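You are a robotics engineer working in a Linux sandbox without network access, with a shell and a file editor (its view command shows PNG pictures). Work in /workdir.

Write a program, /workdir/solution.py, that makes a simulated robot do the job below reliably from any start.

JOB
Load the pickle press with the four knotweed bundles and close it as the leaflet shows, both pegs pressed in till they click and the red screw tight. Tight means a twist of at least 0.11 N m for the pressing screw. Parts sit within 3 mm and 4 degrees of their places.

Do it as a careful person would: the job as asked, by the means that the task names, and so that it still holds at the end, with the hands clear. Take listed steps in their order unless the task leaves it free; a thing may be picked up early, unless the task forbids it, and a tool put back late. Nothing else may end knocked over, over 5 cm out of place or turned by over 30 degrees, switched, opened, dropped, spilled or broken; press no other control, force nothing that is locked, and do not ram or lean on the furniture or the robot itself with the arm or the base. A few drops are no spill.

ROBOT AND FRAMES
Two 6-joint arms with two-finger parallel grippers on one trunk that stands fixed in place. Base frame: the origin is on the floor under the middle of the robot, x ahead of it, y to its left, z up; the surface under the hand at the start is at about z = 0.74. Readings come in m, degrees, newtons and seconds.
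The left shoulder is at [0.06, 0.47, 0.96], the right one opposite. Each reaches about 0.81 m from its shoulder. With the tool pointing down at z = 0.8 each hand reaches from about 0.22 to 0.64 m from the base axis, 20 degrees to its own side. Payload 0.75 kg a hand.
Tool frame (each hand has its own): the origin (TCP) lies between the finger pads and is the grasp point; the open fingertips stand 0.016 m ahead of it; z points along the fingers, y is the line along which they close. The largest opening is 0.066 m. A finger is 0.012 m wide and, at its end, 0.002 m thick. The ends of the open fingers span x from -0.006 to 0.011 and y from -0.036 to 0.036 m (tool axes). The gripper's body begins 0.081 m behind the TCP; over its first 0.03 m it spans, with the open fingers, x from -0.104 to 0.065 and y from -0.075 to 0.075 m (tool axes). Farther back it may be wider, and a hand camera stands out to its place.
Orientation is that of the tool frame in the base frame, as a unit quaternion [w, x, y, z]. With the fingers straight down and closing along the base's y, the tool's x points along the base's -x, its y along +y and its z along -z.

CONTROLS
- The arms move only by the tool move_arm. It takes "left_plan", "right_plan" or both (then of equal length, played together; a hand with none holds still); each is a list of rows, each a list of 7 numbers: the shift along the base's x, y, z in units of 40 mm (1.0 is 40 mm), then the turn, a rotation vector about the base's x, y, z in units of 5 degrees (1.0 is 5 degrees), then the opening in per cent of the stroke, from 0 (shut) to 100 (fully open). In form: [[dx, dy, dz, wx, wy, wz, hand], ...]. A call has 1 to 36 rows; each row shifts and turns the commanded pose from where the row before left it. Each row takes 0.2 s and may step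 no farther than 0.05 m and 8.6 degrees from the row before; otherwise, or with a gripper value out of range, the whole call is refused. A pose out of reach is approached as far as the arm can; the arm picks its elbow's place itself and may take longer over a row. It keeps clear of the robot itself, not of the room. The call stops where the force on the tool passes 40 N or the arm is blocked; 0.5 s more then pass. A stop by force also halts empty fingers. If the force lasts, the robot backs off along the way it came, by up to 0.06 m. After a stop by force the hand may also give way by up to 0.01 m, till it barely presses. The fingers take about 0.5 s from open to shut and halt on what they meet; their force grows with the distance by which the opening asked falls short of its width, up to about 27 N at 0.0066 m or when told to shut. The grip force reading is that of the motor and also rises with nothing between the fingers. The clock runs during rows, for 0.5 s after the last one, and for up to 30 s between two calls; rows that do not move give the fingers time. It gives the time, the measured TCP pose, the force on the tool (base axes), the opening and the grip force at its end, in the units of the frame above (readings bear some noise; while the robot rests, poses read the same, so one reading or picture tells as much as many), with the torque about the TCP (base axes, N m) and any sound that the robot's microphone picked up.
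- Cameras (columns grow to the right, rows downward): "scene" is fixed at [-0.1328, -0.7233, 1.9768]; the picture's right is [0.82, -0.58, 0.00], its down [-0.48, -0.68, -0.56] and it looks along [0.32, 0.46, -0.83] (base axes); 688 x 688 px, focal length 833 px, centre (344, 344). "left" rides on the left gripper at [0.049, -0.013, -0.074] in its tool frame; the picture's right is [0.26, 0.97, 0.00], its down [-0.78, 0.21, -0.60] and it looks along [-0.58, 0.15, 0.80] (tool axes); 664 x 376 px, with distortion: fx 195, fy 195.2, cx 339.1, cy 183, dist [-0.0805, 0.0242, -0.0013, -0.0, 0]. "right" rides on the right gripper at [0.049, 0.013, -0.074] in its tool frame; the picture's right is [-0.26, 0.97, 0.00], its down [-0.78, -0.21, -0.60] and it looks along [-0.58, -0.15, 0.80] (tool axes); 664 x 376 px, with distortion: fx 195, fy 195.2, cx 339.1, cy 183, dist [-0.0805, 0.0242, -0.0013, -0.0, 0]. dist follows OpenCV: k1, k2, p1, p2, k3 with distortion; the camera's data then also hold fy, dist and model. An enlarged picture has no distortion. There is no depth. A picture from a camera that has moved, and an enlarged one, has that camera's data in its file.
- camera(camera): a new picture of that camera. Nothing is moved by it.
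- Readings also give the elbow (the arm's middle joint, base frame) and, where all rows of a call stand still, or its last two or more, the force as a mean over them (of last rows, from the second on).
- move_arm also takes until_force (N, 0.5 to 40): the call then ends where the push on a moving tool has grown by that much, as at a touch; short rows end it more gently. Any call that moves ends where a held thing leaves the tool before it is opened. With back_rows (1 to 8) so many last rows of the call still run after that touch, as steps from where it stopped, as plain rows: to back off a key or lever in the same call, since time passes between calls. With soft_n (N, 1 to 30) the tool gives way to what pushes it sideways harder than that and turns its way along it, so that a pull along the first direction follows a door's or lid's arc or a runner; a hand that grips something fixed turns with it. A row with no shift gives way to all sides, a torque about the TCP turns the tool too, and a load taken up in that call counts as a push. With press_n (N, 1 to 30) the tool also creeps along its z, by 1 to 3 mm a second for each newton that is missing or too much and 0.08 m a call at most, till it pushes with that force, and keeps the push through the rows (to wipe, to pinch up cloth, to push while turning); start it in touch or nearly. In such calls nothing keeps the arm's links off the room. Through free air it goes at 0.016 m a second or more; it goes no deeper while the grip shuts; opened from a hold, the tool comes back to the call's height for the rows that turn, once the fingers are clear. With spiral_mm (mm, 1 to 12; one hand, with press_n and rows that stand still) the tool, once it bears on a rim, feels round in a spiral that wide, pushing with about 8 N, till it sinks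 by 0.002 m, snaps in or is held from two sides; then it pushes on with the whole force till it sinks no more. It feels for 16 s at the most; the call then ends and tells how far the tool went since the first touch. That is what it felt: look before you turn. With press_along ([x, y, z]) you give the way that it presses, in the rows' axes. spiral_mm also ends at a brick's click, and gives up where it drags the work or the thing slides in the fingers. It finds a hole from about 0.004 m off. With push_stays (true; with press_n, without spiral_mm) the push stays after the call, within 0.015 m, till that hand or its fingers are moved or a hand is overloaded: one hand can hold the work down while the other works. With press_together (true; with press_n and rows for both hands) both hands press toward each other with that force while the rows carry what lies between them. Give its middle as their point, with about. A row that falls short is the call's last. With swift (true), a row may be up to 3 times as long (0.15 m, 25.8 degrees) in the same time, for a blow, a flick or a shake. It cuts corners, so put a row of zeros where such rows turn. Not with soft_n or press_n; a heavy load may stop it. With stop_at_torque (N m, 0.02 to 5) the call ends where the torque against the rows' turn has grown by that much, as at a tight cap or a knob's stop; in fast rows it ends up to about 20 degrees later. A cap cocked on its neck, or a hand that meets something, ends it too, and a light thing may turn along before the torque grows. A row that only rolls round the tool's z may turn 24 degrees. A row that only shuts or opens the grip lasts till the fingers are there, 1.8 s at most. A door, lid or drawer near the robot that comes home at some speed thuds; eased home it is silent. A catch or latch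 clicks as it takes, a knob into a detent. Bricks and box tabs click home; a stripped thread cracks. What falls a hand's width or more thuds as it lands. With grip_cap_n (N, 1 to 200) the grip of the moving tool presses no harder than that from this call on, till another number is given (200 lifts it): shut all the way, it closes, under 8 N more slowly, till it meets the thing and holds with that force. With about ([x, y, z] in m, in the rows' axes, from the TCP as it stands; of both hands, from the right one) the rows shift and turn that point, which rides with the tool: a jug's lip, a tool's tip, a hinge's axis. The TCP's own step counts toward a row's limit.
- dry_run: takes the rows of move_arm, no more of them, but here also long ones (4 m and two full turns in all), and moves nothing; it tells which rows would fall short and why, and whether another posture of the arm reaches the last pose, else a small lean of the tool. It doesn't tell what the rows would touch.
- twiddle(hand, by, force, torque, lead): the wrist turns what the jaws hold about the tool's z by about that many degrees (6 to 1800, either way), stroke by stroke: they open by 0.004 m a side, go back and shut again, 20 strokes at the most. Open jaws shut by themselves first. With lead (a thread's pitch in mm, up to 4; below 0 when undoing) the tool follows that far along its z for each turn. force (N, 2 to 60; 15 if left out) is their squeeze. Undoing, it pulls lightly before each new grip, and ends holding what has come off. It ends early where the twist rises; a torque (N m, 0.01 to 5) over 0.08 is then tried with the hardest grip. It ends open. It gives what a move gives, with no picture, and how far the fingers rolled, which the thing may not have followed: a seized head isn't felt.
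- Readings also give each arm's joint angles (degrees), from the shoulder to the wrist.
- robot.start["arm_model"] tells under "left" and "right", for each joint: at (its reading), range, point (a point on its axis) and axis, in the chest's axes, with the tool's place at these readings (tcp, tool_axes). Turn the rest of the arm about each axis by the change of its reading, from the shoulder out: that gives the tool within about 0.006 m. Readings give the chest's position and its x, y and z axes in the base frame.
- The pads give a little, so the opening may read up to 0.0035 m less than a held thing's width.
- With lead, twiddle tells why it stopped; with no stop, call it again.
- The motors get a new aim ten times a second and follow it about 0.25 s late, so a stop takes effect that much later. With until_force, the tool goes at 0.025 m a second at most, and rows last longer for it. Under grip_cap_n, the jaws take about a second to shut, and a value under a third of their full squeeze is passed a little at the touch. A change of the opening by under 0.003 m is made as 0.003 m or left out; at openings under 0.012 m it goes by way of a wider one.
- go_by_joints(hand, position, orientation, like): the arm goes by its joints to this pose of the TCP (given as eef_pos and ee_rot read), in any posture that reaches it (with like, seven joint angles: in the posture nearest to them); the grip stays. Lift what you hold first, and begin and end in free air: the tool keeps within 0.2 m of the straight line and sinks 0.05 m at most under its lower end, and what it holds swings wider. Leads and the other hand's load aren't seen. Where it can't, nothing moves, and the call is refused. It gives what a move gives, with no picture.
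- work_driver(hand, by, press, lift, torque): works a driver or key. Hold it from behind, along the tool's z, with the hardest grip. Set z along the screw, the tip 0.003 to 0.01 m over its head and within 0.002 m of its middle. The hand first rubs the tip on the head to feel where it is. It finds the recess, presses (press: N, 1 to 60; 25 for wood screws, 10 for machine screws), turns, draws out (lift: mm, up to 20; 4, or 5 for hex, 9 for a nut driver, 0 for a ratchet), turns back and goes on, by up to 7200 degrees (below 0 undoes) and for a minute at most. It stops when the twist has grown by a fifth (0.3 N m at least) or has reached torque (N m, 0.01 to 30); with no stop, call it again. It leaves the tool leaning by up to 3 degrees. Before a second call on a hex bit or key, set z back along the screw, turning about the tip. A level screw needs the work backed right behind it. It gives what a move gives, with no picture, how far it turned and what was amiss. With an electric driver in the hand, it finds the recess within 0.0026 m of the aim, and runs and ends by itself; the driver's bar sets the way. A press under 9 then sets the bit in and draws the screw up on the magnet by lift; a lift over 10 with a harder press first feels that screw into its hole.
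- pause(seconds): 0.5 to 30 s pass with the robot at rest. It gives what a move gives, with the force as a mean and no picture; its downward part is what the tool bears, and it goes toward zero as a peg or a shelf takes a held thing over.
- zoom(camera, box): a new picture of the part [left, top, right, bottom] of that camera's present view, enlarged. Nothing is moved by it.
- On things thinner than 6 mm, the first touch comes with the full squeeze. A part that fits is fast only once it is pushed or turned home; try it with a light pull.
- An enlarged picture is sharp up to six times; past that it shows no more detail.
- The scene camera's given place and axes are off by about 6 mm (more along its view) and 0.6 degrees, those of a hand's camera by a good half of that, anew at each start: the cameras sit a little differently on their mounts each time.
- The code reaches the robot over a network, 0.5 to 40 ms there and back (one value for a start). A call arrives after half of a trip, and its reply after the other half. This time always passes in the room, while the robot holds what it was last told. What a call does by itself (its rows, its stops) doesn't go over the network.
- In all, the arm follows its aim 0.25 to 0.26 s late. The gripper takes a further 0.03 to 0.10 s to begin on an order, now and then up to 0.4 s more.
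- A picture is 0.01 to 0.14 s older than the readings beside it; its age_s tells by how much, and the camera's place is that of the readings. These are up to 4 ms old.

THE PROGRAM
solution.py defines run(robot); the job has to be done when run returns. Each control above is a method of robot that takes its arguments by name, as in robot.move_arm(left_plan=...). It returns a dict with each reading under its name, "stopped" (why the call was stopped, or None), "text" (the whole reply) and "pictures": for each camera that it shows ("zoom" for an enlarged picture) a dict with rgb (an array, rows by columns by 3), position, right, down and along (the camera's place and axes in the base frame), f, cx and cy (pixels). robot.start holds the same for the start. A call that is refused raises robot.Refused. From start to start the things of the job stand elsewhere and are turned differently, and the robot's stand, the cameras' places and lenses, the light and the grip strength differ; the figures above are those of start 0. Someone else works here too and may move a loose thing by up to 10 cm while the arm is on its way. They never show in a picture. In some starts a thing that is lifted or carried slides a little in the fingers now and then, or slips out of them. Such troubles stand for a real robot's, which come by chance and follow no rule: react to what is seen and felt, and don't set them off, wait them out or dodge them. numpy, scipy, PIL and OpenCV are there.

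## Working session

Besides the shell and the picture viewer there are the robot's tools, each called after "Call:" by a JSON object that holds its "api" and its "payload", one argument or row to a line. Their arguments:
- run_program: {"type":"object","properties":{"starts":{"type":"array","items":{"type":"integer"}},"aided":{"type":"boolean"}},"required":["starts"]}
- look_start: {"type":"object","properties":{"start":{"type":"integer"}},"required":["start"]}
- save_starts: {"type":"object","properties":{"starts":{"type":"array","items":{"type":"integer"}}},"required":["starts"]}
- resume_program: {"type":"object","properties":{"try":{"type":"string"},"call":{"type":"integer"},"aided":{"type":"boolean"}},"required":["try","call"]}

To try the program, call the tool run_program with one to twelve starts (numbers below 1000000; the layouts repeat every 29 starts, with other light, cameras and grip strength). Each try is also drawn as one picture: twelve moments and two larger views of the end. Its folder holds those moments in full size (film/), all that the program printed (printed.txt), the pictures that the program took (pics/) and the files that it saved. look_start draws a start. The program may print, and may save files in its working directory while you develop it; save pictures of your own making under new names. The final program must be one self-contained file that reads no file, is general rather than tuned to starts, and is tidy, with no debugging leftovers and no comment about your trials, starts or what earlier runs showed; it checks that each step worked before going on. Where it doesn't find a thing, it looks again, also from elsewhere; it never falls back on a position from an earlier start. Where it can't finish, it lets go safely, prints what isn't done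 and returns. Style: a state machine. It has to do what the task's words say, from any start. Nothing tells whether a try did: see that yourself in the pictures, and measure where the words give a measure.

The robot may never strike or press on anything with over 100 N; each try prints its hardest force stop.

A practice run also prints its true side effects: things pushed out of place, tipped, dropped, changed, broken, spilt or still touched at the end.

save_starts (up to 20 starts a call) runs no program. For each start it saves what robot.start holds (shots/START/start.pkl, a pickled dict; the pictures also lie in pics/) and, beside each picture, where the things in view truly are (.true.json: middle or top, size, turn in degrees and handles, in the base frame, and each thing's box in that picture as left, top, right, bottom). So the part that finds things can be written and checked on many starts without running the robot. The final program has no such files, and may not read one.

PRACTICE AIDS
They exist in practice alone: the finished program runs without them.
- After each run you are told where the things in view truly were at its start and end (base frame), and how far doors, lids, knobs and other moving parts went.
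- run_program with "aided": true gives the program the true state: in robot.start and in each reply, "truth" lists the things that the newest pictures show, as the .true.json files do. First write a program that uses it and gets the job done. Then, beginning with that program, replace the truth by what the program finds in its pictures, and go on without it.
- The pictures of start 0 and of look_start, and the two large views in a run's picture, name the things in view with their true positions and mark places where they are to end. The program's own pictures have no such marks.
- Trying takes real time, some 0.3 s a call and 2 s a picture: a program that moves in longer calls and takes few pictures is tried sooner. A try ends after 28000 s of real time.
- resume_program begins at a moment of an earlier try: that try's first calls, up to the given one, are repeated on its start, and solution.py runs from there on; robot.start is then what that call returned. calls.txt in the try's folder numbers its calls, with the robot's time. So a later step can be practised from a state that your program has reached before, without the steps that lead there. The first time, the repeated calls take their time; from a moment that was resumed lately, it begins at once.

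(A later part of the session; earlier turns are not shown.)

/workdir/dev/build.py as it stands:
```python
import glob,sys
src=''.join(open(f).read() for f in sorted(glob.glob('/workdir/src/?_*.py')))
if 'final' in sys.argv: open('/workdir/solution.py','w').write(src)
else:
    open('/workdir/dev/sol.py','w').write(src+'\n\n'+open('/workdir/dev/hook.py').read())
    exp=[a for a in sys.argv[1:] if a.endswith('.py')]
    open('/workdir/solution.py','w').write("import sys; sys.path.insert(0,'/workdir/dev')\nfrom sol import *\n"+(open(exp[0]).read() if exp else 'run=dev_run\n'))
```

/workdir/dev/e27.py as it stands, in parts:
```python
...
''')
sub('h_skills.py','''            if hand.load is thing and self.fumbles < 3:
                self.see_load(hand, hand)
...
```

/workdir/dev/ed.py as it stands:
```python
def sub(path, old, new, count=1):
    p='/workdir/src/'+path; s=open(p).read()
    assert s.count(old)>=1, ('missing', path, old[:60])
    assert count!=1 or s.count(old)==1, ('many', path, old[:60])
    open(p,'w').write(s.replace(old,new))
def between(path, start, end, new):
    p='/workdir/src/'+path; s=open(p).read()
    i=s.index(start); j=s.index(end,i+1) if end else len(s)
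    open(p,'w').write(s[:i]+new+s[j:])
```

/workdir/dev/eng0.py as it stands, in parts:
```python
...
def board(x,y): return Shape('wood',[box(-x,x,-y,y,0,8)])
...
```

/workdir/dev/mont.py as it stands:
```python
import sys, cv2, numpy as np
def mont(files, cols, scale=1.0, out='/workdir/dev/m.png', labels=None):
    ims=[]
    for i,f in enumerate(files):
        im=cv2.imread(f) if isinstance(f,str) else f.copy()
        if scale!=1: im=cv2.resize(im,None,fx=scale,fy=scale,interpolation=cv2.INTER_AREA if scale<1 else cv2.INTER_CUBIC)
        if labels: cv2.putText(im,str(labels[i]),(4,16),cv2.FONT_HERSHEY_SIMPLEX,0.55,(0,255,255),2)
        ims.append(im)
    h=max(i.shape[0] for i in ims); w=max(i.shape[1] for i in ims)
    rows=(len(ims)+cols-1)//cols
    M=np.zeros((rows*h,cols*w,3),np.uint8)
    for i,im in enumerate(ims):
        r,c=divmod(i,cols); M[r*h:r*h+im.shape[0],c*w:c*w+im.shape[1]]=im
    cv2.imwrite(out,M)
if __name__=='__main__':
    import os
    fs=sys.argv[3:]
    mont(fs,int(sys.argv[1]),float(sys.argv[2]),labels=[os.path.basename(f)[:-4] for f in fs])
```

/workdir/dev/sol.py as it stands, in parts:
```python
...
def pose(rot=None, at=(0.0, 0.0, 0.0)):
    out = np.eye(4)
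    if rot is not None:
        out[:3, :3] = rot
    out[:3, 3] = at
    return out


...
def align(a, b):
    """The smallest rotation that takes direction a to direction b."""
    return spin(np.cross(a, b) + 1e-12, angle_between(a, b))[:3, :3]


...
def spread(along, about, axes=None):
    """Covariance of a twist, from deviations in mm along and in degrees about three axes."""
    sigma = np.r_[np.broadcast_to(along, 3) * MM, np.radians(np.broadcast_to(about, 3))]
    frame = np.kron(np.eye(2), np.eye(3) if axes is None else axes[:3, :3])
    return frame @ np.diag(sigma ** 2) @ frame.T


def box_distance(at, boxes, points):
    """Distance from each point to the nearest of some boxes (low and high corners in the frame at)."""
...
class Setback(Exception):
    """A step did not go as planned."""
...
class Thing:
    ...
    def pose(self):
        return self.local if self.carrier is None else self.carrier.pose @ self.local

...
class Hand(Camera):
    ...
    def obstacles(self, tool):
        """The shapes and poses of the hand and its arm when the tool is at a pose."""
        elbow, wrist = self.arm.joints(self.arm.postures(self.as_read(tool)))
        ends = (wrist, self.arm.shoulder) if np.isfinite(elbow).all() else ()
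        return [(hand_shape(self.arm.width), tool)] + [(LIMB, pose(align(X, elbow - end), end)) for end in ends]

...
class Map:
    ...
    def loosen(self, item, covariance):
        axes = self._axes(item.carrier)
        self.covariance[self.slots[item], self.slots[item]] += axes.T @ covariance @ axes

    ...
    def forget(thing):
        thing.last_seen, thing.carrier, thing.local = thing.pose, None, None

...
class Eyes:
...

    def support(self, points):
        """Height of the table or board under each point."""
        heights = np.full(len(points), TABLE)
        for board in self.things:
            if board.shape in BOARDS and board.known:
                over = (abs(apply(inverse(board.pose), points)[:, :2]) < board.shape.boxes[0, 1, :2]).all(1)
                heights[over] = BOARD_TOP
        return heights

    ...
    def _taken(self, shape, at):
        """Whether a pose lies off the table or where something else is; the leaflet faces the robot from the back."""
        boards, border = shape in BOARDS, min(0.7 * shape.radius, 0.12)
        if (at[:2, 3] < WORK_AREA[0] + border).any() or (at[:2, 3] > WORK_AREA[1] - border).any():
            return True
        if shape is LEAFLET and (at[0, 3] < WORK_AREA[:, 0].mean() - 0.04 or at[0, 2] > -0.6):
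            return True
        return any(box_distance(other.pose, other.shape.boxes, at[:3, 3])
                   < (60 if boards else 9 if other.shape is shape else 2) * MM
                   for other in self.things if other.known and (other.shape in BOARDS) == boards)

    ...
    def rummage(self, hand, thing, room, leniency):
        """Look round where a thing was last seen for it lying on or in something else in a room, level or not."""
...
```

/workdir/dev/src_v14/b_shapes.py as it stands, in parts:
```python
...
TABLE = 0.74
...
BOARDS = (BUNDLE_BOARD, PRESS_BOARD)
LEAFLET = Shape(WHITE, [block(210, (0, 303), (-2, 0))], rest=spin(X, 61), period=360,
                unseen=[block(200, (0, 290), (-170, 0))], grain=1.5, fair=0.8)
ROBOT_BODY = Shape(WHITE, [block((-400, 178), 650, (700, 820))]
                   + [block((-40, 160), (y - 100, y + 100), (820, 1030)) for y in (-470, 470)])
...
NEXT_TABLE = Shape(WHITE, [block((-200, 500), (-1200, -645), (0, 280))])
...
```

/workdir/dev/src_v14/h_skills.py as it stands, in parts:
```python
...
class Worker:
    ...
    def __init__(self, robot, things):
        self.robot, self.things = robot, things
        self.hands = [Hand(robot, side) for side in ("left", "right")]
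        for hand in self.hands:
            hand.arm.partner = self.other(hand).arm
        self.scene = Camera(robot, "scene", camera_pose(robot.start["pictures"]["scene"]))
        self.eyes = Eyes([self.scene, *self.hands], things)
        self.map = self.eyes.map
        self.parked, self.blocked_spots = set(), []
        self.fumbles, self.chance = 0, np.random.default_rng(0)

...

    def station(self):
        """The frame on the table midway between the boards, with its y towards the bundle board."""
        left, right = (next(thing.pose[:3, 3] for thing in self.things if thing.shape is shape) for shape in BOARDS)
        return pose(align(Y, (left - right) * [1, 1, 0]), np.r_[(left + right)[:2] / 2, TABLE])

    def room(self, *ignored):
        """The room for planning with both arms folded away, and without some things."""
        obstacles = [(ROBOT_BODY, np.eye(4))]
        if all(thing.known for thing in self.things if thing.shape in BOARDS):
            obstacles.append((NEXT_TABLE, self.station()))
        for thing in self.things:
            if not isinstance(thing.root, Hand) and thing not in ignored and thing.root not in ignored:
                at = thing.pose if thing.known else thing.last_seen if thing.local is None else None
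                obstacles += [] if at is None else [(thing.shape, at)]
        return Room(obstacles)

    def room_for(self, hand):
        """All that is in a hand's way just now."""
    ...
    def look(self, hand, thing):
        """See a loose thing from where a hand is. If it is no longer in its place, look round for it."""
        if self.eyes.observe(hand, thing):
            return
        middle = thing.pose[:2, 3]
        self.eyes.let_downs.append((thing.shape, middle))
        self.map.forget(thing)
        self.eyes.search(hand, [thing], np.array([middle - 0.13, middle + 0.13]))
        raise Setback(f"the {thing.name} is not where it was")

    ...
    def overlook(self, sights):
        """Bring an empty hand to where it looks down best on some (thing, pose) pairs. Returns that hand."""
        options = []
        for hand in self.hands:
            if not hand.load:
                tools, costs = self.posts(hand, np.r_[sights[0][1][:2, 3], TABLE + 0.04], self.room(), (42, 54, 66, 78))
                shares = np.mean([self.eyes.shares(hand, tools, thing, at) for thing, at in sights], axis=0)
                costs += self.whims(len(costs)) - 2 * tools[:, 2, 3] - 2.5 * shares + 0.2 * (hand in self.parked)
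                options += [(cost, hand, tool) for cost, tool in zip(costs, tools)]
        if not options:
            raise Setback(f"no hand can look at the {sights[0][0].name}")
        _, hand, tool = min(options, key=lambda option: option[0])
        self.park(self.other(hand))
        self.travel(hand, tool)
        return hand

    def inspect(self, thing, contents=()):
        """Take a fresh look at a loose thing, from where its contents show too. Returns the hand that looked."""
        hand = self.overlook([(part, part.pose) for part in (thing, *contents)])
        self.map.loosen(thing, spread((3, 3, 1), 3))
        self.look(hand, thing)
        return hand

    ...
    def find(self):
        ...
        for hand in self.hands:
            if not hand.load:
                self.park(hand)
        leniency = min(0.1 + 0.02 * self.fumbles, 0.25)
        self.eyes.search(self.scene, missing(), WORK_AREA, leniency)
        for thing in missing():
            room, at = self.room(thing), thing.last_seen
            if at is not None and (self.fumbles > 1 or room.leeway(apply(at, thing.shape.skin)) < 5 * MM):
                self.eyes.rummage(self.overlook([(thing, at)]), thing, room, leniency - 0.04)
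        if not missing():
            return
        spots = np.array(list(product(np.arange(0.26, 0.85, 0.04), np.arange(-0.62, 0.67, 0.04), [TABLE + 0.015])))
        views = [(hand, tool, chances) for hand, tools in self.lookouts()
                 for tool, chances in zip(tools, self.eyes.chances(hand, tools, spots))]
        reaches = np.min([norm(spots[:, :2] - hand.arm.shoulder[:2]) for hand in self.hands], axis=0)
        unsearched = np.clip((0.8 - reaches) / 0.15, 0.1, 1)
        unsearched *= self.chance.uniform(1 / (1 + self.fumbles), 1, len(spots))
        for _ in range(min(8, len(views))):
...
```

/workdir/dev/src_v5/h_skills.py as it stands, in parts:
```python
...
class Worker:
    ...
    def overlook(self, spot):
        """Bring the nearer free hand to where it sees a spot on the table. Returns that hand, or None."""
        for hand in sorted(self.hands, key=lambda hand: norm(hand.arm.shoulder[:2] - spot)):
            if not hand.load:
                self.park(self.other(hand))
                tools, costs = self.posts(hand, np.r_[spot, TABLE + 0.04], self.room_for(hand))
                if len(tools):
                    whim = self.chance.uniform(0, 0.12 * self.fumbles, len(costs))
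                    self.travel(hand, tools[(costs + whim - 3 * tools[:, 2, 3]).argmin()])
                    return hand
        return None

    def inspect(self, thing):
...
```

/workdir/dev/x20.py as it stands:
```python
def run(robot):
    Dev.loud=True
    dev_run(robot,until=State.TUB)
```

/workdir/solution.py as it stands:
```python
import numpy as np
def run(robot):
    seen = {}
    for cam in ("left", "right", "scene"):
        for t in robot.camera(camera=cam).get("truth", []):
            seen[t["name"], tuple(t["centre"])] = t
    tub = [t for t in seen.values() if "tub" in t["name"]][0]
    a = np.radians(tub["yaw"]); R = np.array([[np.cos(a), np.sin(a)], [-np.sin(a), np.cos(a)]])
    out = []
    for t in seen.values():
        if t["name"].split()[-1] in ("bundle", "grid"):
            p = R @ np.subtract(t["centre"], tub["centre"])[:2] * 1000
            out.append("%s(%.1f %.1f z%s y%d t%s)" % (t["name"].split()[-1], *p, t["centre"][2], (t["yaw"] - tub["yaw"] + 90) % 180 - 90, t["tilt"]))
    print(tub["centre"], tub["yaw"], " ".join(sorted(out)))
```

```bash
cd /workdir; cat > dev/e30.py <<'EOF'
from ed import *
sub('f_eyes','''    def support(self, points):
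''','''    def station(self):
        """The frame on the table midway between the boards, with its y towards the bundle board."""
        left, right = (next(thing.pose[:3, 3] for thing in self.things if thing.shape is shape) for shape in BOARDS)
        return pose(align(Y, (left - right) * [1, 1, 0]), np.r_[(left + right)[:2] / 2, TABLE])

    def fixtures(self):
        """The shapes and poses of the robot's body and, once the boards are found, of the next table's things."""
        placed = all(thing.known for thing in self.things if thing.shape in BOARDS)
        return [(ROBOT_BODY, np.eye(4))] + ([(NEXT_TABLE, self.station())] if placed else [])

    def strike_out(self, thing):
        """Take a thing off the map, and be wary of whatever looks like it there."""
        self.let_downs.append((thing.shape, thing.pose[:2, 3]))
        self.map.forget(thing)

    def support(self, points):
''')
sub('f_eyes','''        if shape is LEAFLET and (at[0, 3] < WORK_AREA[:, 0].mean() - 0.04 or at[0, 2] > -0.6):
            return True
''','''        if shape is LEAFLET and (at[0, 3] < WORK_AREA[:, 0].mean() - 0.04 or at[0, 2] > -0.6):
            return True
        if any(box_distance(place, fixture.boxes, at[:3, 3]) < MM for fixture, place in self.fixtures()):
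            return True
''')
between('h_skills','    def station(self):','    def room(self','')
sub('h_skills','''        obstacles = [(ROBOT_BODY, np.eye(4))]
        if all(thing.known for thing in self.things if thing.shape in BOARDS):
            obstacles.append((NEXT_TABLE, self.station()))
''','''        obstacles = self.eyes.fixtures()
''')
sub('h_skills','''        self.map = self.eyes.map
''','''        self.map, self.station = self.eyes.map, self.eyes.station
''')
sub('h_skills','''        self.eyes.let_downs.append((thing.shape, middle))
        self.map.forget(thing)
''','''        self.eyes.strike_out(thing)
''')
sub('h_skills','''looks down best on some (thing, pose) pairs. Returns that hand."""''','''looks down best on some (thing, pose) pairs. Returns it, or None."""''')
sub('h_skills','''            raise Setback(f"no hand can look at the {sights[0][0].name}")
''','''            return None
''')
sub('h_skills','''        self.map.loosen(thing, spread((3, 3, 1), 3))
        self.look(hand, thing)
''','''        if hand is None:
            self.eyes.strike_out(thing)
            raise Setback(f"no hand can look at what was taken for the {thing.name}")
        self.map.loosen(thing, spread((3, 3, 1), 3))
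        self.look(hand, thing)
''')
sub('h_skills','''                self.eyes.rummage(self.overlook([(thing, at)]), thing, room, leniency - 0.04)
''','''                hand = self.overlook([(thing, at)])
                if hand:
                    self.eyes.rummage(hand, thing, room, leniency - 0.04)
''')
EOF
cd dev; cat ed.py; python3 e30.py; cd ..; sed -n 1,45p src/h_skills.py; grep -n "ROBOT_BODY =" -A3 src/b_shapes.py; grep -n "def box_distance" -A10 src/*.py
```

```text
def sub(path, old, new, count=1):
    p='/workdir/src/'+path; s=open(p).read()
    assert s.count(old)>=1, ('missing', path, old[:60])
    assert count!=1 or s.count(old)==1, ('many', path, old[:60])
    open(p,'w').write(s.replace(old,new))
def between(path, start, end, new):
    p='/workdir/src/'+path; s=open(p).read()
    i=s.index(start); j=s.index(end,i+1) if end else len(s)
    open(p,'w').write(s[:i]+new+s[j:])


# ---------------------------------------------------------------- handling things

ELBOW_ROOM = 18 * MM
TABLE_FRONT = -170 * MM


class Worker:
    """Finds, takes, carries and sets down the things on the table."""

    def __init__(self, robot, things):
        self.robot, self.things = robot, things
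        self.hands = [Hand(robot, side) for side in ("left", "right")]
        for hand in self.hands:
            hand.arm.partner = self.other(hand).arm
        self.scene = Camera(robot, "scene", camera_pose(robot.start["pictures"]["scene"]))
        self.eyes = Eyes([self.scene, *self.hands], things)
        self.map = self.eyes.map
        self.parked, self.blocked_spots = set(), []
        self.fumbles, self.chance = 0, np.random.default_rng(0)

    def other(self, hand):
        return self.hands[1 - self.hands.index(hand)]

    def whims(self, count):
        """Random costs that grow with every failure, so that a step is not tried in the same way over and over."""
        return self.chance.uniform(0, 0.15 * self.fumbles, count)

    def station(self):
        """The frame on the table midway between the boards, with its y towards the bundle board."""
        left, right = (next(thing.pose[:3, 3] for thing in self.things if thing.shape is shape) for shape in BOARDS)
        return pose(align(Y, (left - right) * [1, 1, 0]), np.r_[(left + right)[:2] / 2, TABLE])

    def room(self, *ignored):
        """The room for planning with both arms folded away, and without some things."""
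        obstacles = [(ROBOT_BODY, np.eye(4))]
        if all(thing.known for thing in self.things if thing.shape in BOARDS):
            obstacles.append((NEXT_TABLE, self.station()))
        for thing in self.things:
            if not isinstance(thing.root, Hand) and thing not in ignored and thing.root not in ignored:
                at = thing.pose if thing.known else thing.last_seen if thing.local is None else None
                obstacles += [] if at is None else [(thing.shape, at)]
        return Room(obstacles)

159:ROBOT_BODY = Shape(WHITE, [block((-400, 178), 650, (700, 820))]
160-                   + [block((-40, 160), (y - 100, y + 100), (820, 1030)) for y in (-470, 470)])
161-LIMB = Shape(-WHITE, [block((-40, 340), 42, 42)])
162-NEXT_TABLE = Shape(WHITE, [block((-200, 500), (-1200, -645), (0, 280))])
src/a_geometry.py:135:def box_distance(at, boxes, points):
src/a_geometry.py-136-    """Distance from each point to the nearest of some boxes (low and high corners in the frame at)."""
src/a_geometry.py-137-    offsets = np.asarray(points, np.float32) - np.float32(at[:3, 3])
src/a_geometry.py-138-    local = np.float32(at[:3, :3].T) @ offsets.reshape(-1, 3).T
src/a_geometry.py-139-    nearest = np.inf
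src/a_geometry.py-140-    for low, high in np.float32(boxes)[..., None]:
src/a_geometry.py-141-        beyond = np.maximum(low - local, local - high)
src/a_geometry.py-142-        nearest = np.minimum(nearest, np.sqrt((np.maximum(beyond, 0) ** 2).sum(0)) + np.minimum(beyond.max(0), 0))
src/a_geometry.py-143-    return nearest.reshape(offsets.shape[:-1])Traceback (most recent call last):
  File "/workdir/dev/e30.py", line 2, in <module>
    sub('f_eyes','''    def support(self, points):
    ~~~^^^^^^^^^^^^^^^^^^^^^^^^^^^^^^^^^^^^^^^^^^^
    ''','''    def station(self):
    ^^^^^^^^^^^^^^^^^^^^^^^^^^^^^
    ...<14 lines>...
        def support(self, points):
        ^^^^^^^^^^^^^^^^^^^^^^^^^^
    ''')
    ^^^^
  File "/workdir/dev/ed.py", line 2, in sub
    p='/workdir/src/'+path; s=open(p).read()
                              ~~~~^^^
FileNotFoundError: [Errno 2] No such file or directory: '/workdir/src/f_eyes'
```

```bash
cd /workdir/dev; sed -i "s/'f_eyes'/'f_eyes.py'/; s/'h_skills'/'h_skills.py'/" e30.py; python3 e30.py; cd ..; python3 dev/build.py final; awk 'length>120' solution.py; python3 -c "import solution"; cat src/c_vision.py
```

```text
# ---------------------------------------------------------------- pictures

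def camera_pose(picture):
    axes = np.column_stack([picture["right"], picture["down"], picture["along"]])
    left, _, right = np.linalg.svd(axes)
    return pose(left @ right, picture["position"])


def cross2(a, b):
    return a[..., 0] * b[..., 1] - a[..., 1] * b[..., 0]


class View:
    """A picture without distortion, and the pose of its camera.

    hidden: the mask of pixels not to be heeded; blockers: the (pose, boxes) that may stand in front of what is sought
    twins: the places of other things that look like it
    """

    NEAR = 0.008

    def __init__(self, rgb, focal, centre, camera):
        self.rgb, self.focal, self.centre, self.camera = rgb, focal, np.asarray(centre, float), camera
        self.size = np.array(rgb.shape[1::-1])
        self.log = np.log(cv2.GaussianBlur(rgb.astype(np.float32), (0, 0), 0.8) + 12)
        self.hidden = np.zeros(rgb.shape[:2], np.uint8)
        self.blockers, self.twins = [], []

    @classmethod
    def of(cls, picture, camera):
        return cls(picture["rgb"], picture["f"], (picture["cx"] - 0.5, picture["cy"] - 0.5), camera)

    def coarser(self, focal):
        """This view scaled down so that its focal length is at most the given one."""
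        if focal >= self.focal:
            return self
        scale = focal / self.focal
        rgb = cv2.resize(self.rgb, None, fx=scale, fy=scale, interpolation=cv2.INTER_AREA)
        return View(rgb, focal, (self.centre + 0.5) * scale - 0.5, self.camera)

    def pixels(self, seen):
        """Pixels of points given in the camera's frame."""
        return seen[..., :2] / np.maximum(seen[..., 2:], 1e-4) * self.focal + self.centre

    def project(self, points):
        return self.pixels(apply(inverse(self.camera), points))

    def inside(self, pixels, border=0):
        return ((pixels >= border) & (pixels <= self.size - 1 - border)).all(-1)

    def hull(self, seen):
        """Corners of the outline of a convex piece, in the camera's frame."""
        front, behind = seen[seen[:, 2] >= self.NEAR], seen[seen[:, 2] < self.NEAR]
        if len(front) == 0:
            return None
        if len(behind):
            share = (front[:, None, 2:] - self.NEAR) / (front[:, None, 2:] - behind[None, :, 2:])
            seen = np.vstack([front, (front[:, None] + share * (behind[None] - front[:, None])).reshape(-1, 3)])
        return seen[cv2.convexHull(self.pixels(seen).astype(np.float32), returnPoints=False)[:, 0]]

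    def cover(self, solids, at):
        """The mask of what these pieces cover."""
        mask = np.zeros_like(self.hidden)
        for piece in solids:
            corners = self.hull(apply(inverse(self.camera) @ at, piece))
            if corners is not None:
                fixed = np.round(np.clip(self.pixels(corners), -1e5, 1e5) * 8).astype(np.int32)
                cv2.fillConvexPoly(mask, fixed, 1, shift=3)
        return mask

    def hide(self, solids, at):
        self.hidden |= cv2.dilate(self.cover(solids, at), np.ones((5, 5), np.uint8))

    def blocked(self, points):
        """Which points lie behind one of the blockers."""
        hit = np.zeros(len(points), bool)
        for at, boxes in self.blockers:
            eye = apply(inverse(at), self.camera[:3, 3])
            rays = (apply(inverse(at), points) - eye)[:, None, None] + 1e-9
            shares = (boxes - eye) / rays
            enter, leave = shares.min(2).max(2), shares.max(2).min(2)
            hit |= ((enter < leave) & (leave > 0) & (enter < 1 - 2 * MM / norm(rays[:, 0]))).any(1)
        return hit

    def _walk(self, corners, spacing, stride):
        """Points along a hull, no closer than spacing (pixels) and stride (m), with their outward normals."""
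        ends = np.roll(corners, -1, 0)
        steps = self.pixels(ends) - self.pixels(corners)
        counts = np.minimum(norm(steps) / spacing, norm(ends - corners) / stride) + 1e-9
        starts = np.r_[0, np.cumsum(counts)]
        at = np.arange(0.5, starts[-1])
        i = np.searchsorted(starts, at, "right") - 1
        share = (at - starts[i]) / counts[i]
        return corners[i] + share[:, None] * (ends[i] - corners[i]), unit(steps[i, ::-1] * [1, -1])

    def outline(self, shape, at, spacing=4.0, whole=False):
        """Visible points of a thing's outline (camera frame), their normals, and which are on holes or marks."""
        relative = inverse(self.camera) @ at
        hulls = [h for h in (self.hull(apply(relative, piece)) for piece in shape.solids) if h is not None]
        stride = 0.7 * spacing * norm(relative[:3, 3]) / self.focal
        parts = [np.zeros((0, 6))]
        for corners in hulls:
            seen, normals = self._walk(corners, spacing, stride)
            outside = self.pixels(seen) + 1.5 * normals
            keep = np.ones(len(seen), bool)
            for other in hulls:
                if other is not corners:
                    polygon = self.pixels(other)
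                    keep &= (cross2(np.roll(polygon, -1, 0) - polygon, outside[:, None] - polygon) < 0).any(1)
            parts.append(np.column_stack([seen, normals, np.zeros(len(seen))])[keep])
        for hole in shape.holes:
            seen = apply(relative, hole)
            if relative[:3, 2] @ unit(seen.mean(0)) < -0.3 and seen[:, 2].min() > self.NEAR:
                seen, normals = self._walk(self.hull(seen), spacing / 2, stride / 2)
                parts.append(np.column_stack([seen, -normals, np.ones(len(seen))]))
        seen, ways, facing = np.moveaxis(shape.marks @ relative[:3, :3].T, 1, 0)
        seen = seen + relative[:3, 3]
        normals = unit(self.pixels(seen + MM * ways) - self.pixels(seen))[:, ::-1] * [-1, 1]
        turned_to = ((facing * unit(seen)).sum(1) < -0.3) & (seen[:, 2] > self.NEAR)
        rows = np.vstack(parts + [np.column_stack([seen, normals, np.ones(len(seen))])[turned_to]])
        if not whole and len(rows):
            rows = rows[self.inside(self.pixels(rows[:, :3]), 4)]
            x, y = np.round(self.pixels(rows[:, :3])).astype(int).T
            rows = rows[self.hidden[y, x] == 0]
            rows = rows[~self.blocked(apply(self.camera, rows[:, :3]))]
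        return rows[:, :3], rows[:, 3:5], rows[:, 5] > 0

    def edges(self, shape, seen, normals, inner, reach):
        """Offset along each normal of the likeliest step down in a shape's tones, and that step's strength."""
        steps = np.arange(-int(reach) - 3, int(reach) + 4, dtype=np.float32)
        line = self.pixels(seen)[:, None] + steps[None, :, None] * normals[:, None]
        sideways = np.column_stack([-normals[:, 1], normals[:, 0]])[:, None]
        profile = 0
        for side in (-1, 1, 0):
            grid = (line + side * sideways).astype(np.float32)
            profile = profile + cv2.remap(self.log, grid, None, cv2.INTER_LINEAR, borderMode=cv2.BORDER_REPLICATE) / 3
        change = profile[:, :-2] - profile[:, 2:]
        fall = np.where(inner[:, None], change @ shape.ink, (change @ shape.tones.T).max(-1))
        before, here, after, steps = fall[:, :-2], fall[:, 1:-1], fall[:, 2:], steps[2:-2]
        peak = (here >= before) & (here > after)
        peak &= cv2.remap(self.hidden, grid, None, cv2.INTER_NEAREST)[:, 2:-2] == 0
        merit = peak * np.sqrt(np.clip(here, 0, 0.3)) * np.exp(-0.5 * (steps / (0.8 * reach + 1)) ** 2)
        best = (np.arange(len(seen)), merit.argmax(1))
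        bend = np.minimum(before - 2 * here + after, -1e-9)[best]
        offsets = steps[best[1]] + np.clip(0.5 * (before - after)[best] / bend, -0.5, 0.5)
        return offsets, np.where(merit[best] > 0, here[best], 0)

    def gradients(self, seen, normals, pivot):
        """How far each outline point moves along its normal for a twist of the thing about pivot."""
        depth = seen[:, 2:]
        push = self.focal / depth * np.column_stack([normals, -(normals * seen[:, :2]).sum(1) / depth[:, 0]])
        push = push @ self.camera[:3, :3].T
        return np.column_stack([push, np.cross(apply(self.camera, seen) - pivot, push)])


class Fit:
    """A thing's outline laid on the edges in a view, starting from a guess near its expected pose.

    twist: from the expected pose to the one found; covariance: of that twist
    match: share of the visible outline that lies on edges; shown: share of the outline that is visible
    marked: the match of its holes and marks alone
    """

    REACHES = (12, 8, 5, 3, 2, 2)
    FAINT = 0.03
    INDEPENDENT_POINTS = 40

    def __init__(self, view, shape, expected, prior, guess=None):
        self.view, self.twist = view, np.zeros(6) if guess is None else twist_to(expected, guess)
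        self.covariance, self.surprise = prior, 0.0
        self.match = self.marked = self.shown = 0.0
        self.pose = nudged(expected, self.twist)
        stiffness = np.linalg.inv(prior)
        for reach in self.REACHES:
            seen, normals, inner = view.outline(shape, self.pose)
            if len(seen) < 8:
                return
            slopes = view.gradients(seen, normals, self.pose[:3, 3])
            offsets, strengths = view.edges(shape, seen, normals, inner, reach)
            trust = np.clip(strengths / 0.12, 0, 1) * (strengths > self.FAINT)
            trust *= min(0.5, self.INDEPENDENT_POINTS / len(offsets))
            step = np.zeros(6)
            for scale in reach / np.array([1, 2, 3, 4, 4]):
                weights = trust / (1 + ((offsets - slopes @ step) / max(scale, 1.0)) ** 2) ** 2
                information = slopes.T @ (slopes * weights[:, None]) + stiffness
                step = np.linalg.solve(information, slopes.T @ (weights * offsets) - stiffness @ self.twist)
            self.pose = nudged(self.pose, step)
            self.twist = twist_to(expected, self.pose)
        self.covariance = np.linalg.inv(information)
        hits = (strengths > self.FAINT) & (abs(offsets - slopes @ step) < 1.5)
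        self.match, self.marked = hits.mean(), hits[inner].sum() / max(inner.sum(), 8)
        self.shown = len(offsets) / max(len(view.outline(shape, self.pose, whole=True)[0]), 1)
        self.surprise = np.sqrt(self.twist @ stiffness @ self.twist)

    def merit(self):
        mistaken = any(norm(self.pose[:3, 3] - twin) < 16 * MM for twin in self.view.twins)
        return self.match - 0.01 * self.surprise - 0.8 * max(0.25 - self.shown, 0) - mistaken

    @classmethod
    def best(cls, view, shape, expected, prior, guesses=(None,)):
        return max((cls(view, guise, expected, prior, guess) for guise in shape.guises for guess in guesses),
                   key=cls.merit)


class Sweep:
    """Scores a shape's outline against a view's edges at every place of a lattice on a plane."""

    DIRECTIONS = 24
    UNSEEN = 0.2

    def __init__(self, view, shape, step, distance):
        self.view, self.shape, self.step = view, shape, step
        self.scale = min(1.0, 1.5 * distance / (step * view.focal))
        size = np.maximum(np.round(view.size * self.scale).astype(int), 8)
        self.scale = size / view.size
        colours = cv2.GaussianBlur(cv2.resize(view.log, size, interpolation=cv2.INTER_AREA), (0, 0), 0.8)
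        slopes = []
        for tone in np.float32(shape.glance):
            dx, dy = cv2.Sobel(colours @ tone, -1, 1, 0) / 4, cv2.Sobel(colours @ tone, -1, 0, 1) / 4
            slopes.append((dx, dy) / (np.hypot(dx, dy) + 0.04))
        hidden = cv2.resize(view.hidden * 255, size, interpolation=cv2.INTER_AREA) > 0
        self.answers = []
        for angle in np.arange(self.DIRECTIONS) * 2 * np.pi / self.DIRECTIONS:
            cos, sin = np.float32([np.cos(angle), np.sin(angle)])
            answer = np.max([np.maximum(-cos * dx - sin * dy, 0) for dx, dy in slopes], axis=0) ** 3
            answer[hidden] = self.UNSEEN
            self.answers.append(answer)

    def scores(self, at, axes, cells, points):
        """Mean answer for the pose shifted by -cells..cells steps along each of two axes."""
        view, size = self.view, 2 * cells + 1
        extent = np.ptp(view.project(apply(at, self.shape.points)), axis=0).sum()
        seen, normals, inner = view.outline(self.shape, at, np.clip(extent / points, 1, 50), whole=True)
        seen, normals = seen[~inner], normals[~inner]
        total = np.zeros((size, size), np.float32)
        if len(seen) == 0:
            return total
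        pick = np.linspace(0, len(seen) - 1, min(points, len(seen))).astype(int)
        centre = (view.centre + 0.5) * self.scale - 0.5
        lens = np.array([[view.focal * self.scale[0], 0, centre[0]],
                         [0, view.focal * self.scale[1], centre[1]], [0, 0, 1]])
        strides = lens @ view.camera[:3, :3].T @ np.transpose(axes) * self.step
        corners = seen[pick] @ lens.T - cells * strides.sum(1)
        kinds = np.round(np.arctan2(normals[pick, 1], normals[pick, 0]) / (2 * np.pi) * self.DIRECTIONS).astype(int)
        for corner, kind in zip(corners, kinds % self.DIRECTIONS):
            total += cv2.warpPerspective(self.answers[kind], np.column_stack([strides, corner]), (size, size),
                                         flags=cv2.INTER_LINEAR | cv2.WARP_INVERSE_MAP, borderValue=self.UNSEEN)
        return total / len(pick)

    def peaks(self, poses, axes, span, count=1, points=48, clutter=0.0):
        """The best (score, pose) at separate places within span of any of the poses.

        So much of the mean score round about as clutter tells is taken off.
        """
        cells = int(np.ceil(span / self.step))
        scores = np.array([self.scores(at, axes, cells, points) for at in poses])
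        best, found = scores.max(0), []
        if clutter:
            best -= clutter * cv2.GaussianBlur(best, (0, 0), 0.7 * self.shape.radius / self.step)
        for _ in range(count):
            row, column = np.unravel_index(best.argmax(), best.shape)
            offset = (np.array([column, row]) - cells) * self.step @ np.array(axes)
            found.append((best[row, column], moved(poses[scores[:, row, column].argmax()], offset)))
            cv2.circle(best, (int(column), int(row)), int(np.ceil(0.015 / self.step)), 0, -1)
        return found
```

```bash
cd /workdir; python3 dev/build.py dev/x20.py
```

```text
(no output)
```

Call:
{"api": "run_program", "payload": {
  "starts": [156,185,214,243],
  "aided": true
}}

```text
start 156: the program ran to its end; ended at 66 s after 69 calls; force stops 0; side effects: none; picture: runs/086_start156/film.png
truly, at the start (base frame, m): pickle press tub middle [0.508, 0.165, 0.773], turned -96.0 degrees; drain grid middle [0.476, 0.366, 0.761], turned 0.0 degrees; knotweed bundle middle [0.395, 0.488, 0.762], turned 2.0 degrees; knotweed bundle middle [0.449, 0.493, 0.762], turned -2.0 degrees; knotweed bundle middle [0.503, 0.489, 0.762], turned 1.0 degrees; knotweed bundle middle [0.579, 0.502, 0.762], turned 3.0 degrees; pressing plate middle [0.483, -0.03, 0.758], turned -4.0 degrees; pickle press lid middle [0.474, -0.15, 0.761], turned -4.0 degrees; locking peg middle [0.298, -0.371, 0.75], turned -114.0 degrees; locking peg middle [0.371, -0.397, 0.75], turned 73.0 degrees; pressing screw middle [0.439, -0.311, 0.753], turned 96.0 degrees; knotweed bundle board middle [0.476, 0.428, 0.744], turned -90.0 degrees; pickle press board middle [0.475, -0.134, 0.754], turned -94.0 degrees; pickle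 press leaflet middle [0.729, 0.186, 0.873], turned -88.0 degrees
truly, at the end (base frame, m): pickle press tub middle [0.508, 0.165, 0.773], turned -96.0 degrees; drain grid middle [0.476, 0.366, 0.761], turned 0.0 degrees; knotweed bundle middle [0.395, 0.488, 0.762], turned 2.0 degrees; knotweed bundle middle [0.449, 0.493, 0.762], turned -2.0 degrees; knotweed bundle middle [0.503, 0.489, 0.762], turned 1.0 degrees; knotweed bundle middle [0.579, 0.502, 0.762], turned 3.0 degrees; pressing plate middle [0.483, -0.03, 0.758], turned -4.0 degrees; pickle press lid middle [0.474, -0.15, 0.761], turned -4.0 degrees; locking peg middle [0.298, -0.371, 0.75], turned -114.0 degrees; locking peg middle [0.371, -0.397, 0.75], turned 73.0 degrees; pressing screw middle [0.439, -0.311, 0.753], turned 96.0 degrees; knotweed bundle board middle [0.476, 0.428, 0.744], turned -90.0 degrees; pickle press leaflet middle [0.729, 0.186, 0.873], turned -88.0 degrees

start 185: the program ran to its end; ended at 108 s after 92 calls; force stops 0; side effects: none; picture: runs/086_start185/film.png
truly, at the start (base frame, m): pickle press tub middle [0.508, 0.165, 0.773], turned -96.0 degrees; drain grid middle [0.476, 0.366, 0.761], turned 0.0 degrees; knotweed bundle middle [0.395, 0.488, 0.762], turned 2.0 degrees; knotweed bundle middle [0.449, 0.493, 0.762], turned -2.0 degrees; knotweed bundle middle [0.503, 0.489, 0.762], turned 1.0 degrees; knotweed bundle middle [0.579, 0.502, 0.762], turned 3.0 degrees; pressing plate middle [0.483, -0.03, 0.758], turned -4.0 degrees; pickle press lid middle [0.474, -0.15, 0.761], turned -4.0 degrees; locking peg middle [0.298, -0.371, 0.75], turned -114.0 degrees; locking peg middle [0.371, -0.397, 0.75], turned 73.0 degrees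; pressing screw middle [0.439, -0.311, 0.753], turned 96.0 degrees; pickle press board middle [0.475, -0.134, 0.754], turned -94.0 degrees; knotweed bundle board middle [0.476, 0.428, 0.744], turned -90.0 degrees
truly, at the end (base frame, m): pickle press tub middle [0.508, 0.165, 0.773], turned -96.0 degrees; drain grid middle [0.476, 0.366, 0.761], turned 0.0 degrees; knotweed bundle middle [0.395, 0.488, 0.762], turned 2.0 degrees; knotweed bundle middle [0.449, 0.493, 0.762], turned -2.0 degrees; knotweed bundle middle [0.503, 0.489, 0.762], turned 1.0 degrees; knotweed bundle middle [0.579, 0.502, 0.762], turned 3.0 degrees; pressing plate middle [0.483, -0.03, 0.758], turned -4.0 degrees; pickle press lid middle [0.474, -0.15, 0.761], turned -4.0 degrees; locking peg middle [0.298, -0.371, 0.75], turned -114.0 degrees; locking peg middle [0.371, -0.397, 0.75], turned 73.0 degrees; pressing screw middle [0.439, -0.311, 0.753], turned 96.0 degrees; knotweed bundle board middle [0.476, 0.428, 0.744], turned -90.0 degrees; pickle press leaflet middle [0.729, 0.186, 0.873], turned -88.0 degrees

start 214: the program ran to its end; ended at 47 s after 34 calls; force stops 0; side effects: none; picture: runs/086_start214/film.png
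truly, at the start (base frame, m): pickle press tub middle [0.508, 0.165, 0.773], turned -96.0 degrees; drain grid middle [0.476, 0.366, 0.761], turned 0.0 degrees; knotweed bundle middle [0.395, 0.488, 0.762], turned 2.0 degrees; knotweed bundle middle [0.449, 0.493, 0.762], turned -2.0 degrees; knotweed bundle middle [0.503, 0.489, 0.762], turned 1.0 degrees; knotweed bundle middle [0.579, 0.502, 0.762], turned 3.0 degrees; pressing plate middle [0.483, -0.03, 0.758], turned -4.0 degrees; pickle press lid middle [0.474, -0.15, 0.761], turned -4.0 degrees; locking peg middle [0.298, -0.371, 0.75], turned -114.0 degrees; locking peg middle [0.371, -0.397, 0.75], turned 73.0 degrees; pressing screw middle [0.439, -0.311, 0.753], turned 96.0 degrees; pickle press board middle [0.475, -0.134, 0.754], turned -94.0 degrees; knotweed bundle board middle [0.476, 0.428, 0.744], turned -90.0 degrees
truly, at the end (base frame, m): pickle press tub middle [0.508, 0.165, 0.773], turned -96.0 degrees; drain grid middle [0.476, 0.366, 0.761], turned 0.0 degrees; knotweed bundle middle [0.395, 0.488, 0.762], turned 2.0 degrees; knotweed bundle middle [0.449, 0.493, 0.762], turned -2.0 degrees; knotweed bundle middle [0.503, 0.489, 0.762], turned 1.0 degrees; knotweed bundle middle [0.579, 0.502, 0.762], turned 3.0 degrees; pressing plate middle [0.483, -0.03, 0.758], turned -4.0 degrees; pickle press lid middle [0.474, -0.15, 0.761], turned -4.0 degrees; locking peg middle [0.298, -0.371, 0.75], turned -114.0 degrees; locking peg middle [0.371, -0.397, 0.75], turned 73.0 degrees; pressing screw middle [0.439, -0.311, 0.753], turned 96.0 degrees

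start 243: the program ran to its end; ended at 45 s after 37 calls; force stops 0; side effects: none; picture: runs/086_start243/film.png
truly, at the start (base frame, m): pickle press tub middle [0.508, 0.165, 0.773], turned -96.0 degrees; drain grid middle [0.476, 0.366, 0.761], turned 0.0 degrees; knotweed bundle middle [0.395, 0.488, 0.762], turned 2.0 degrees; knotweed bundle middle [0.449, 0.493, 0.762], turned -2.0 degrees; knotweed bundle middle [0.503, 0.489, 0.762], turned 1.0 degrees; knotweed bundle middle [0.579, 0.502, 0.762], turned 3.0 degrees; pressing plate middle [0.483, -0.03, 0.758], turned -4.0 degrees; pickle press lid middle [0.474, -0.15, 0.761], turned -4.0 degrees; locking peg middle [0.298, -0.371, 0.75], turned -114.0 degrees; locking peg middle [0.371, -0.397, 0.75], turned 73.0 degrees; pressing screw middle [0.439, -0.311, 0.753], turned 96.0 degrees; knotweed bundle board middle [0.476, 0.428, 0.744], turned -90.0 degrees; pickle press leaflet middle [0.729, 0.186, 0.873], turned -88.0 degrees; pickle press board middle [0.475, -0.134, 0.754], turned -94.0 degrees
truly, at the end (base frame, m): pickle press tub middle [0.508, 0.165, 0.773], turned -96.0 degrees; drain grid middle [0.476, 0.366, 0.761], turned 0.0 degrees; knotweed bundle middle [0.395, 0.488, 0.762], turned 2.0 degrees; knotweed bundle middle [0.449, 0.493, 0.762], turned -2.0 degrees; knotweed bundle middle [0.503, 0.489, 0.762], turned 1.0 degrees; knotweed bundle middle [0.579, 0.502, 0.762], turned 3.0 degrees; pressing plate middle [0.483, -0.03, 0.758], turned -4.0 degrees; pickle press lid middle [0.474, -0.15, 0.761], turned -4.0 degrees; locking peg middle [0.298, -0.371, 0.75], turned -114.0 degrees; locking peg middle [0.371, -0.397, 0.75], turned 73.0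 degrees; pressing screw middle [0.439, -0.311, 0.753], turned 96.0 degrees
```

```bash
cd /workdir; python3 dev/build.py final; cp solution.py dev/final_v7.py; for s in 156 185 214 243; do echo == $s; grep -E "FOUND.* peg|PRINT" runs/086_start$s/dev.txt | cut -c1-150; done
```

```text
== 156
[50 14] FOUND scene peg [ 0.38 -0.4   0.75] err [10. -7. -0.] yaw -88.9
[54 14] FOUND scene peg [ 0.31 -0.36  0.75] err [14.6  7.5  0. ] yaw -89.1
== 185
[68 55] FOUND left peg [0.4  0.41 0.76] err [103.3 776.4   7.9] yaw -66.2
[78 79] FOUND right peg [ 0.36 -0.4   0.75] err [-10.6  -4.    0. ] yaw 86.3
== 214
[31 13] FOUND scene peg [ 0.38 -0.4   0.75] err [ 5.8 -0.8 -0. ] yaw -89.2
[34 13] FOUND scene peg [ 0.31 -0.36  0.75] err [10.6 12.9  0. ] yaw -89.0
== 243
[36 14] FOUND scene peg [ 0.3  -0.36  0.75] err [ 7.2 14.4  0. ] yaw -89.7
[37 14] FOUND scene peg [ 0.37 -0.4   0.75] err [ 1.9 -0.3  0. ] yaw -89.9
```

```bash
cd /workdir; grep -E "peg|travel" runs/086_start185/dev.txt | cut -c1-150 | tail -42; ls runs/086_start185/v | grep left_peg
```

```text
[44 14]  measure scene peg span 11/20 match 0.24 mk 0.00 shown 0.99 surp 0.3 [ 9.  11.2 -0.4 -0.   0.   0.6] err [52.  79.2 -0.4] yaw 20.2
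[44 14] examine peg -0.51 [ 0.41 -0.33  0.75]
[45 14]  measure scene peg span 11/20 match 0.28 mk 0.00 shown 1.00 surp 0.5 [ 6.6  9.5  0.3  0.  -0.  13.5] err [79.6 65.5  0.3] yaw 81.8
[45 14] examine peg -0.45 [ 0.44 -0.34  0.75]
[46 14]  measure scene peg span 11/20 match 0.15 mk 0.00 shown 1.00 surp 0.4 [ 1.  -1.3 -0.1  0.   0.  11.2] err [148.  130.7   7.9] yaw -66.5
[46 14] examine peg -0.60 [ 0.52 -0.27  0.75]
[47 14]  measure scene peg span 11/20 match 0.31 mk 0.00 shown 1.00 surp 0.2 [10.9 -4.1  0.1  0.   0.  -0.3] err [282.9 833.9   8.1] yaw -56.6
[47 14] examine peg -0.44 [0.57 0.47 0.75]
[48 14]  measure scene peg span 11/20 match 0.21 mk 0.00 shown 1.02 surp 0.5 [ 1.4 -4.1 -0.1 -0.   0.  15.2] err [252.4 761.9  -0.1] yaw 83.5
[48 14] examine peg -0.54 [0.62 0.37 0.75]
[49 14]  measure scene peg span 11/20 match 0.41 mk 0.00 shown 1.00 surp 0.5 [  9.8   7.4  -0.1   0.    0.  -14.1] err [68.1 91.4 -0.1] yaw 10.3
[49 14] examine peg -0.34 [ 0.43 -0.31  0.75]
[50 14]  measure scene peg span 11/20 match 0.33 mk 0.00 shown 1.00 surp 0.3 [10.9 -7.4  0.4 -0.  -0.  -5.1] err [204.9 822.6   8.4] yaw -61.3
[50 14] examine peg -0.42 [0.49 0.46 0.75]
[51 55] travel left [0.46 0.39 0.93] q [-12.  65.  86.   0.  69.  35.] bias [0. 0. 0. 0. 0. 0.]
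[60 55]  measure left peg span 11/20 match 0.75 mk 0.00 shown 0.86 surp 2.5 [ -4.2  -7.3 -19.1   0.2  -0.2  14.4] err [106.8 777.2 -11.1] yaw -66.1
[60 55] examine peg 0.00 [0.41 0.41 0.75]
[61 55]  measure left peg span 11/20 match 0.32 mk 0.00 shown 0.42 surp 0.5 [-8.  -6.2  0.2 -0.  -0.  14. ] err [-57.  585.7   0.2] yaw -66.5
[61 55] examine peg -0.62 [0.25 0.22 0.75]
[62 55]  measure left peg span 11/20 match 0.04 mk 0.00 shown 0.63 surp 0.5 [ 1.5  0.4  1.2 -0.1 -0.2 13.1] err [218.5 900.5   7.2] yaw -62.4
[62 55] examine peg -0.80 [0.52 0.53 0.75]
[63 55]  measure left peg span 11/20 match 0.22 mk 0.00 shown 0.86 surp 0.6 [-8.  -9.9  0.6 -1.2  4.5 -5.2] err [179.  909.7   4.3] yaw 40.9
[63 55] examine peg -0.53 [0.48 0.55 0.75]
[64 55]  measure left peg span 11/20 match 0.42 mk 0.00 shown 1.02 surp 0.6 [-2.4 -4.7  2.6 -0.2  0.  13.2] err [108.6 716.3  10.6] yaw -67.3
[64 55] examine peg -0.33 [0.41 0.35 0.75]
[65 55]  measure left peg span 11/20 match 0.45 mk 0.00 shown 0.84 surp 2.3 [ -2.4  -6.2 -17.9  -0.1  -0.3  -9.8] err [106.6 690.8  -9.9] yaw -66.1
[65 55] examine peg -0.23 [0.41 0.33 0.75]
[66 55]  measure left peg span 11/20 match 0.15 mk 0.00 shown 1.00 surp 0.3 [ -7.  -11.4  -0.6   0.1  -0.2  -4.2] err [-56.  544.5  -0.6] yaw -89.4
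[66 55] examine peg -0.60 [0.25 0.18 0.75]
[67 55]  measure left peg span 11/20 match 0.17 mk 0.00 shown 0.40 surp 0.5 [ 0.4 -0.4  0.3 -0.  -0.  15.4] err [163.4 840.2   8.3] yaw -60.1
[67 55] examine peg -0.78 [0.46 0.47 0.75]
[68 55]  measure left peg span 11/20 match 0.59 mk 0.00 shown 0.40 surp 0.5 [ -4.1  -7.9   2.1   0.    0.1 -13.1] err [-65.1 564.    2.1] yaw 76.6
[68 55] examine peg -0.36 [0.24 0.2  0.75]
[68 55] FOUND left peg [0.4  0.41 0.76] err [103.3 776.4   7.9] yaw -66.2
[69 75] travel left [0.09 0.24 1.01] q [-83. 102. 113.  -0.  79.  -3.] bias [ 0.2  0.1 10.1 -2.7  2.7  0. ]
[70 79] travel right [ 0.42 -0.28  0.93] q [28. 65. 86. -0. 69. 35.] bias [-0. -0.  0. -0.  0. -0.]
[70 79]  measure right peg not in view
[78 79]  measure right peg span 11/20 match 0.93 mk 0.00 shown 1.00 surp 0.6 [  3.1 -10.6   3.4   1.    0.3  -1.3] err [-12.9  -1.6   3.4] yaw 86.4
[78 79] examine peg 0.18 [ 0.35 -0.39  0.75]
[78 79] FOUND right peg [ 0.36 -0.4   0.75] err [-10.6  -4.    0. ] yaw 86.3
[79 98] travel right [ 0.09 -0.24  1.  ] q [ 83. 102. 113.  -0.  79.   3.] bias [-0.1  0.1  2.2 -2.9 -1.7 -0. ]
[80 102] travel left [0.35 0.32 0.93] q [-30.  78. 107.   4.  61. -39.] bias [ 0.2  0.1 10.1 -2.7  2.7  0. ]
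0060_left_peg.jpg
0061_left_peg.jpg
0062_left_peg.jpg
0063_left_peg.jpg
0064_left_peg.jpg
0065_left_peg.jpg
0066_left_peg.jpg
0067_left_peg.jpg
0068_left_peg.jpg
```

```bash
cd /workdir; python3 dev/mont.py 3 1 runs/086_start185/v/0060_left_peg.jpg runs/086_start185/v/0044_scene_peg.jpg runs/086_start185/pics/000_scene.png
```

```text
(no output)
```

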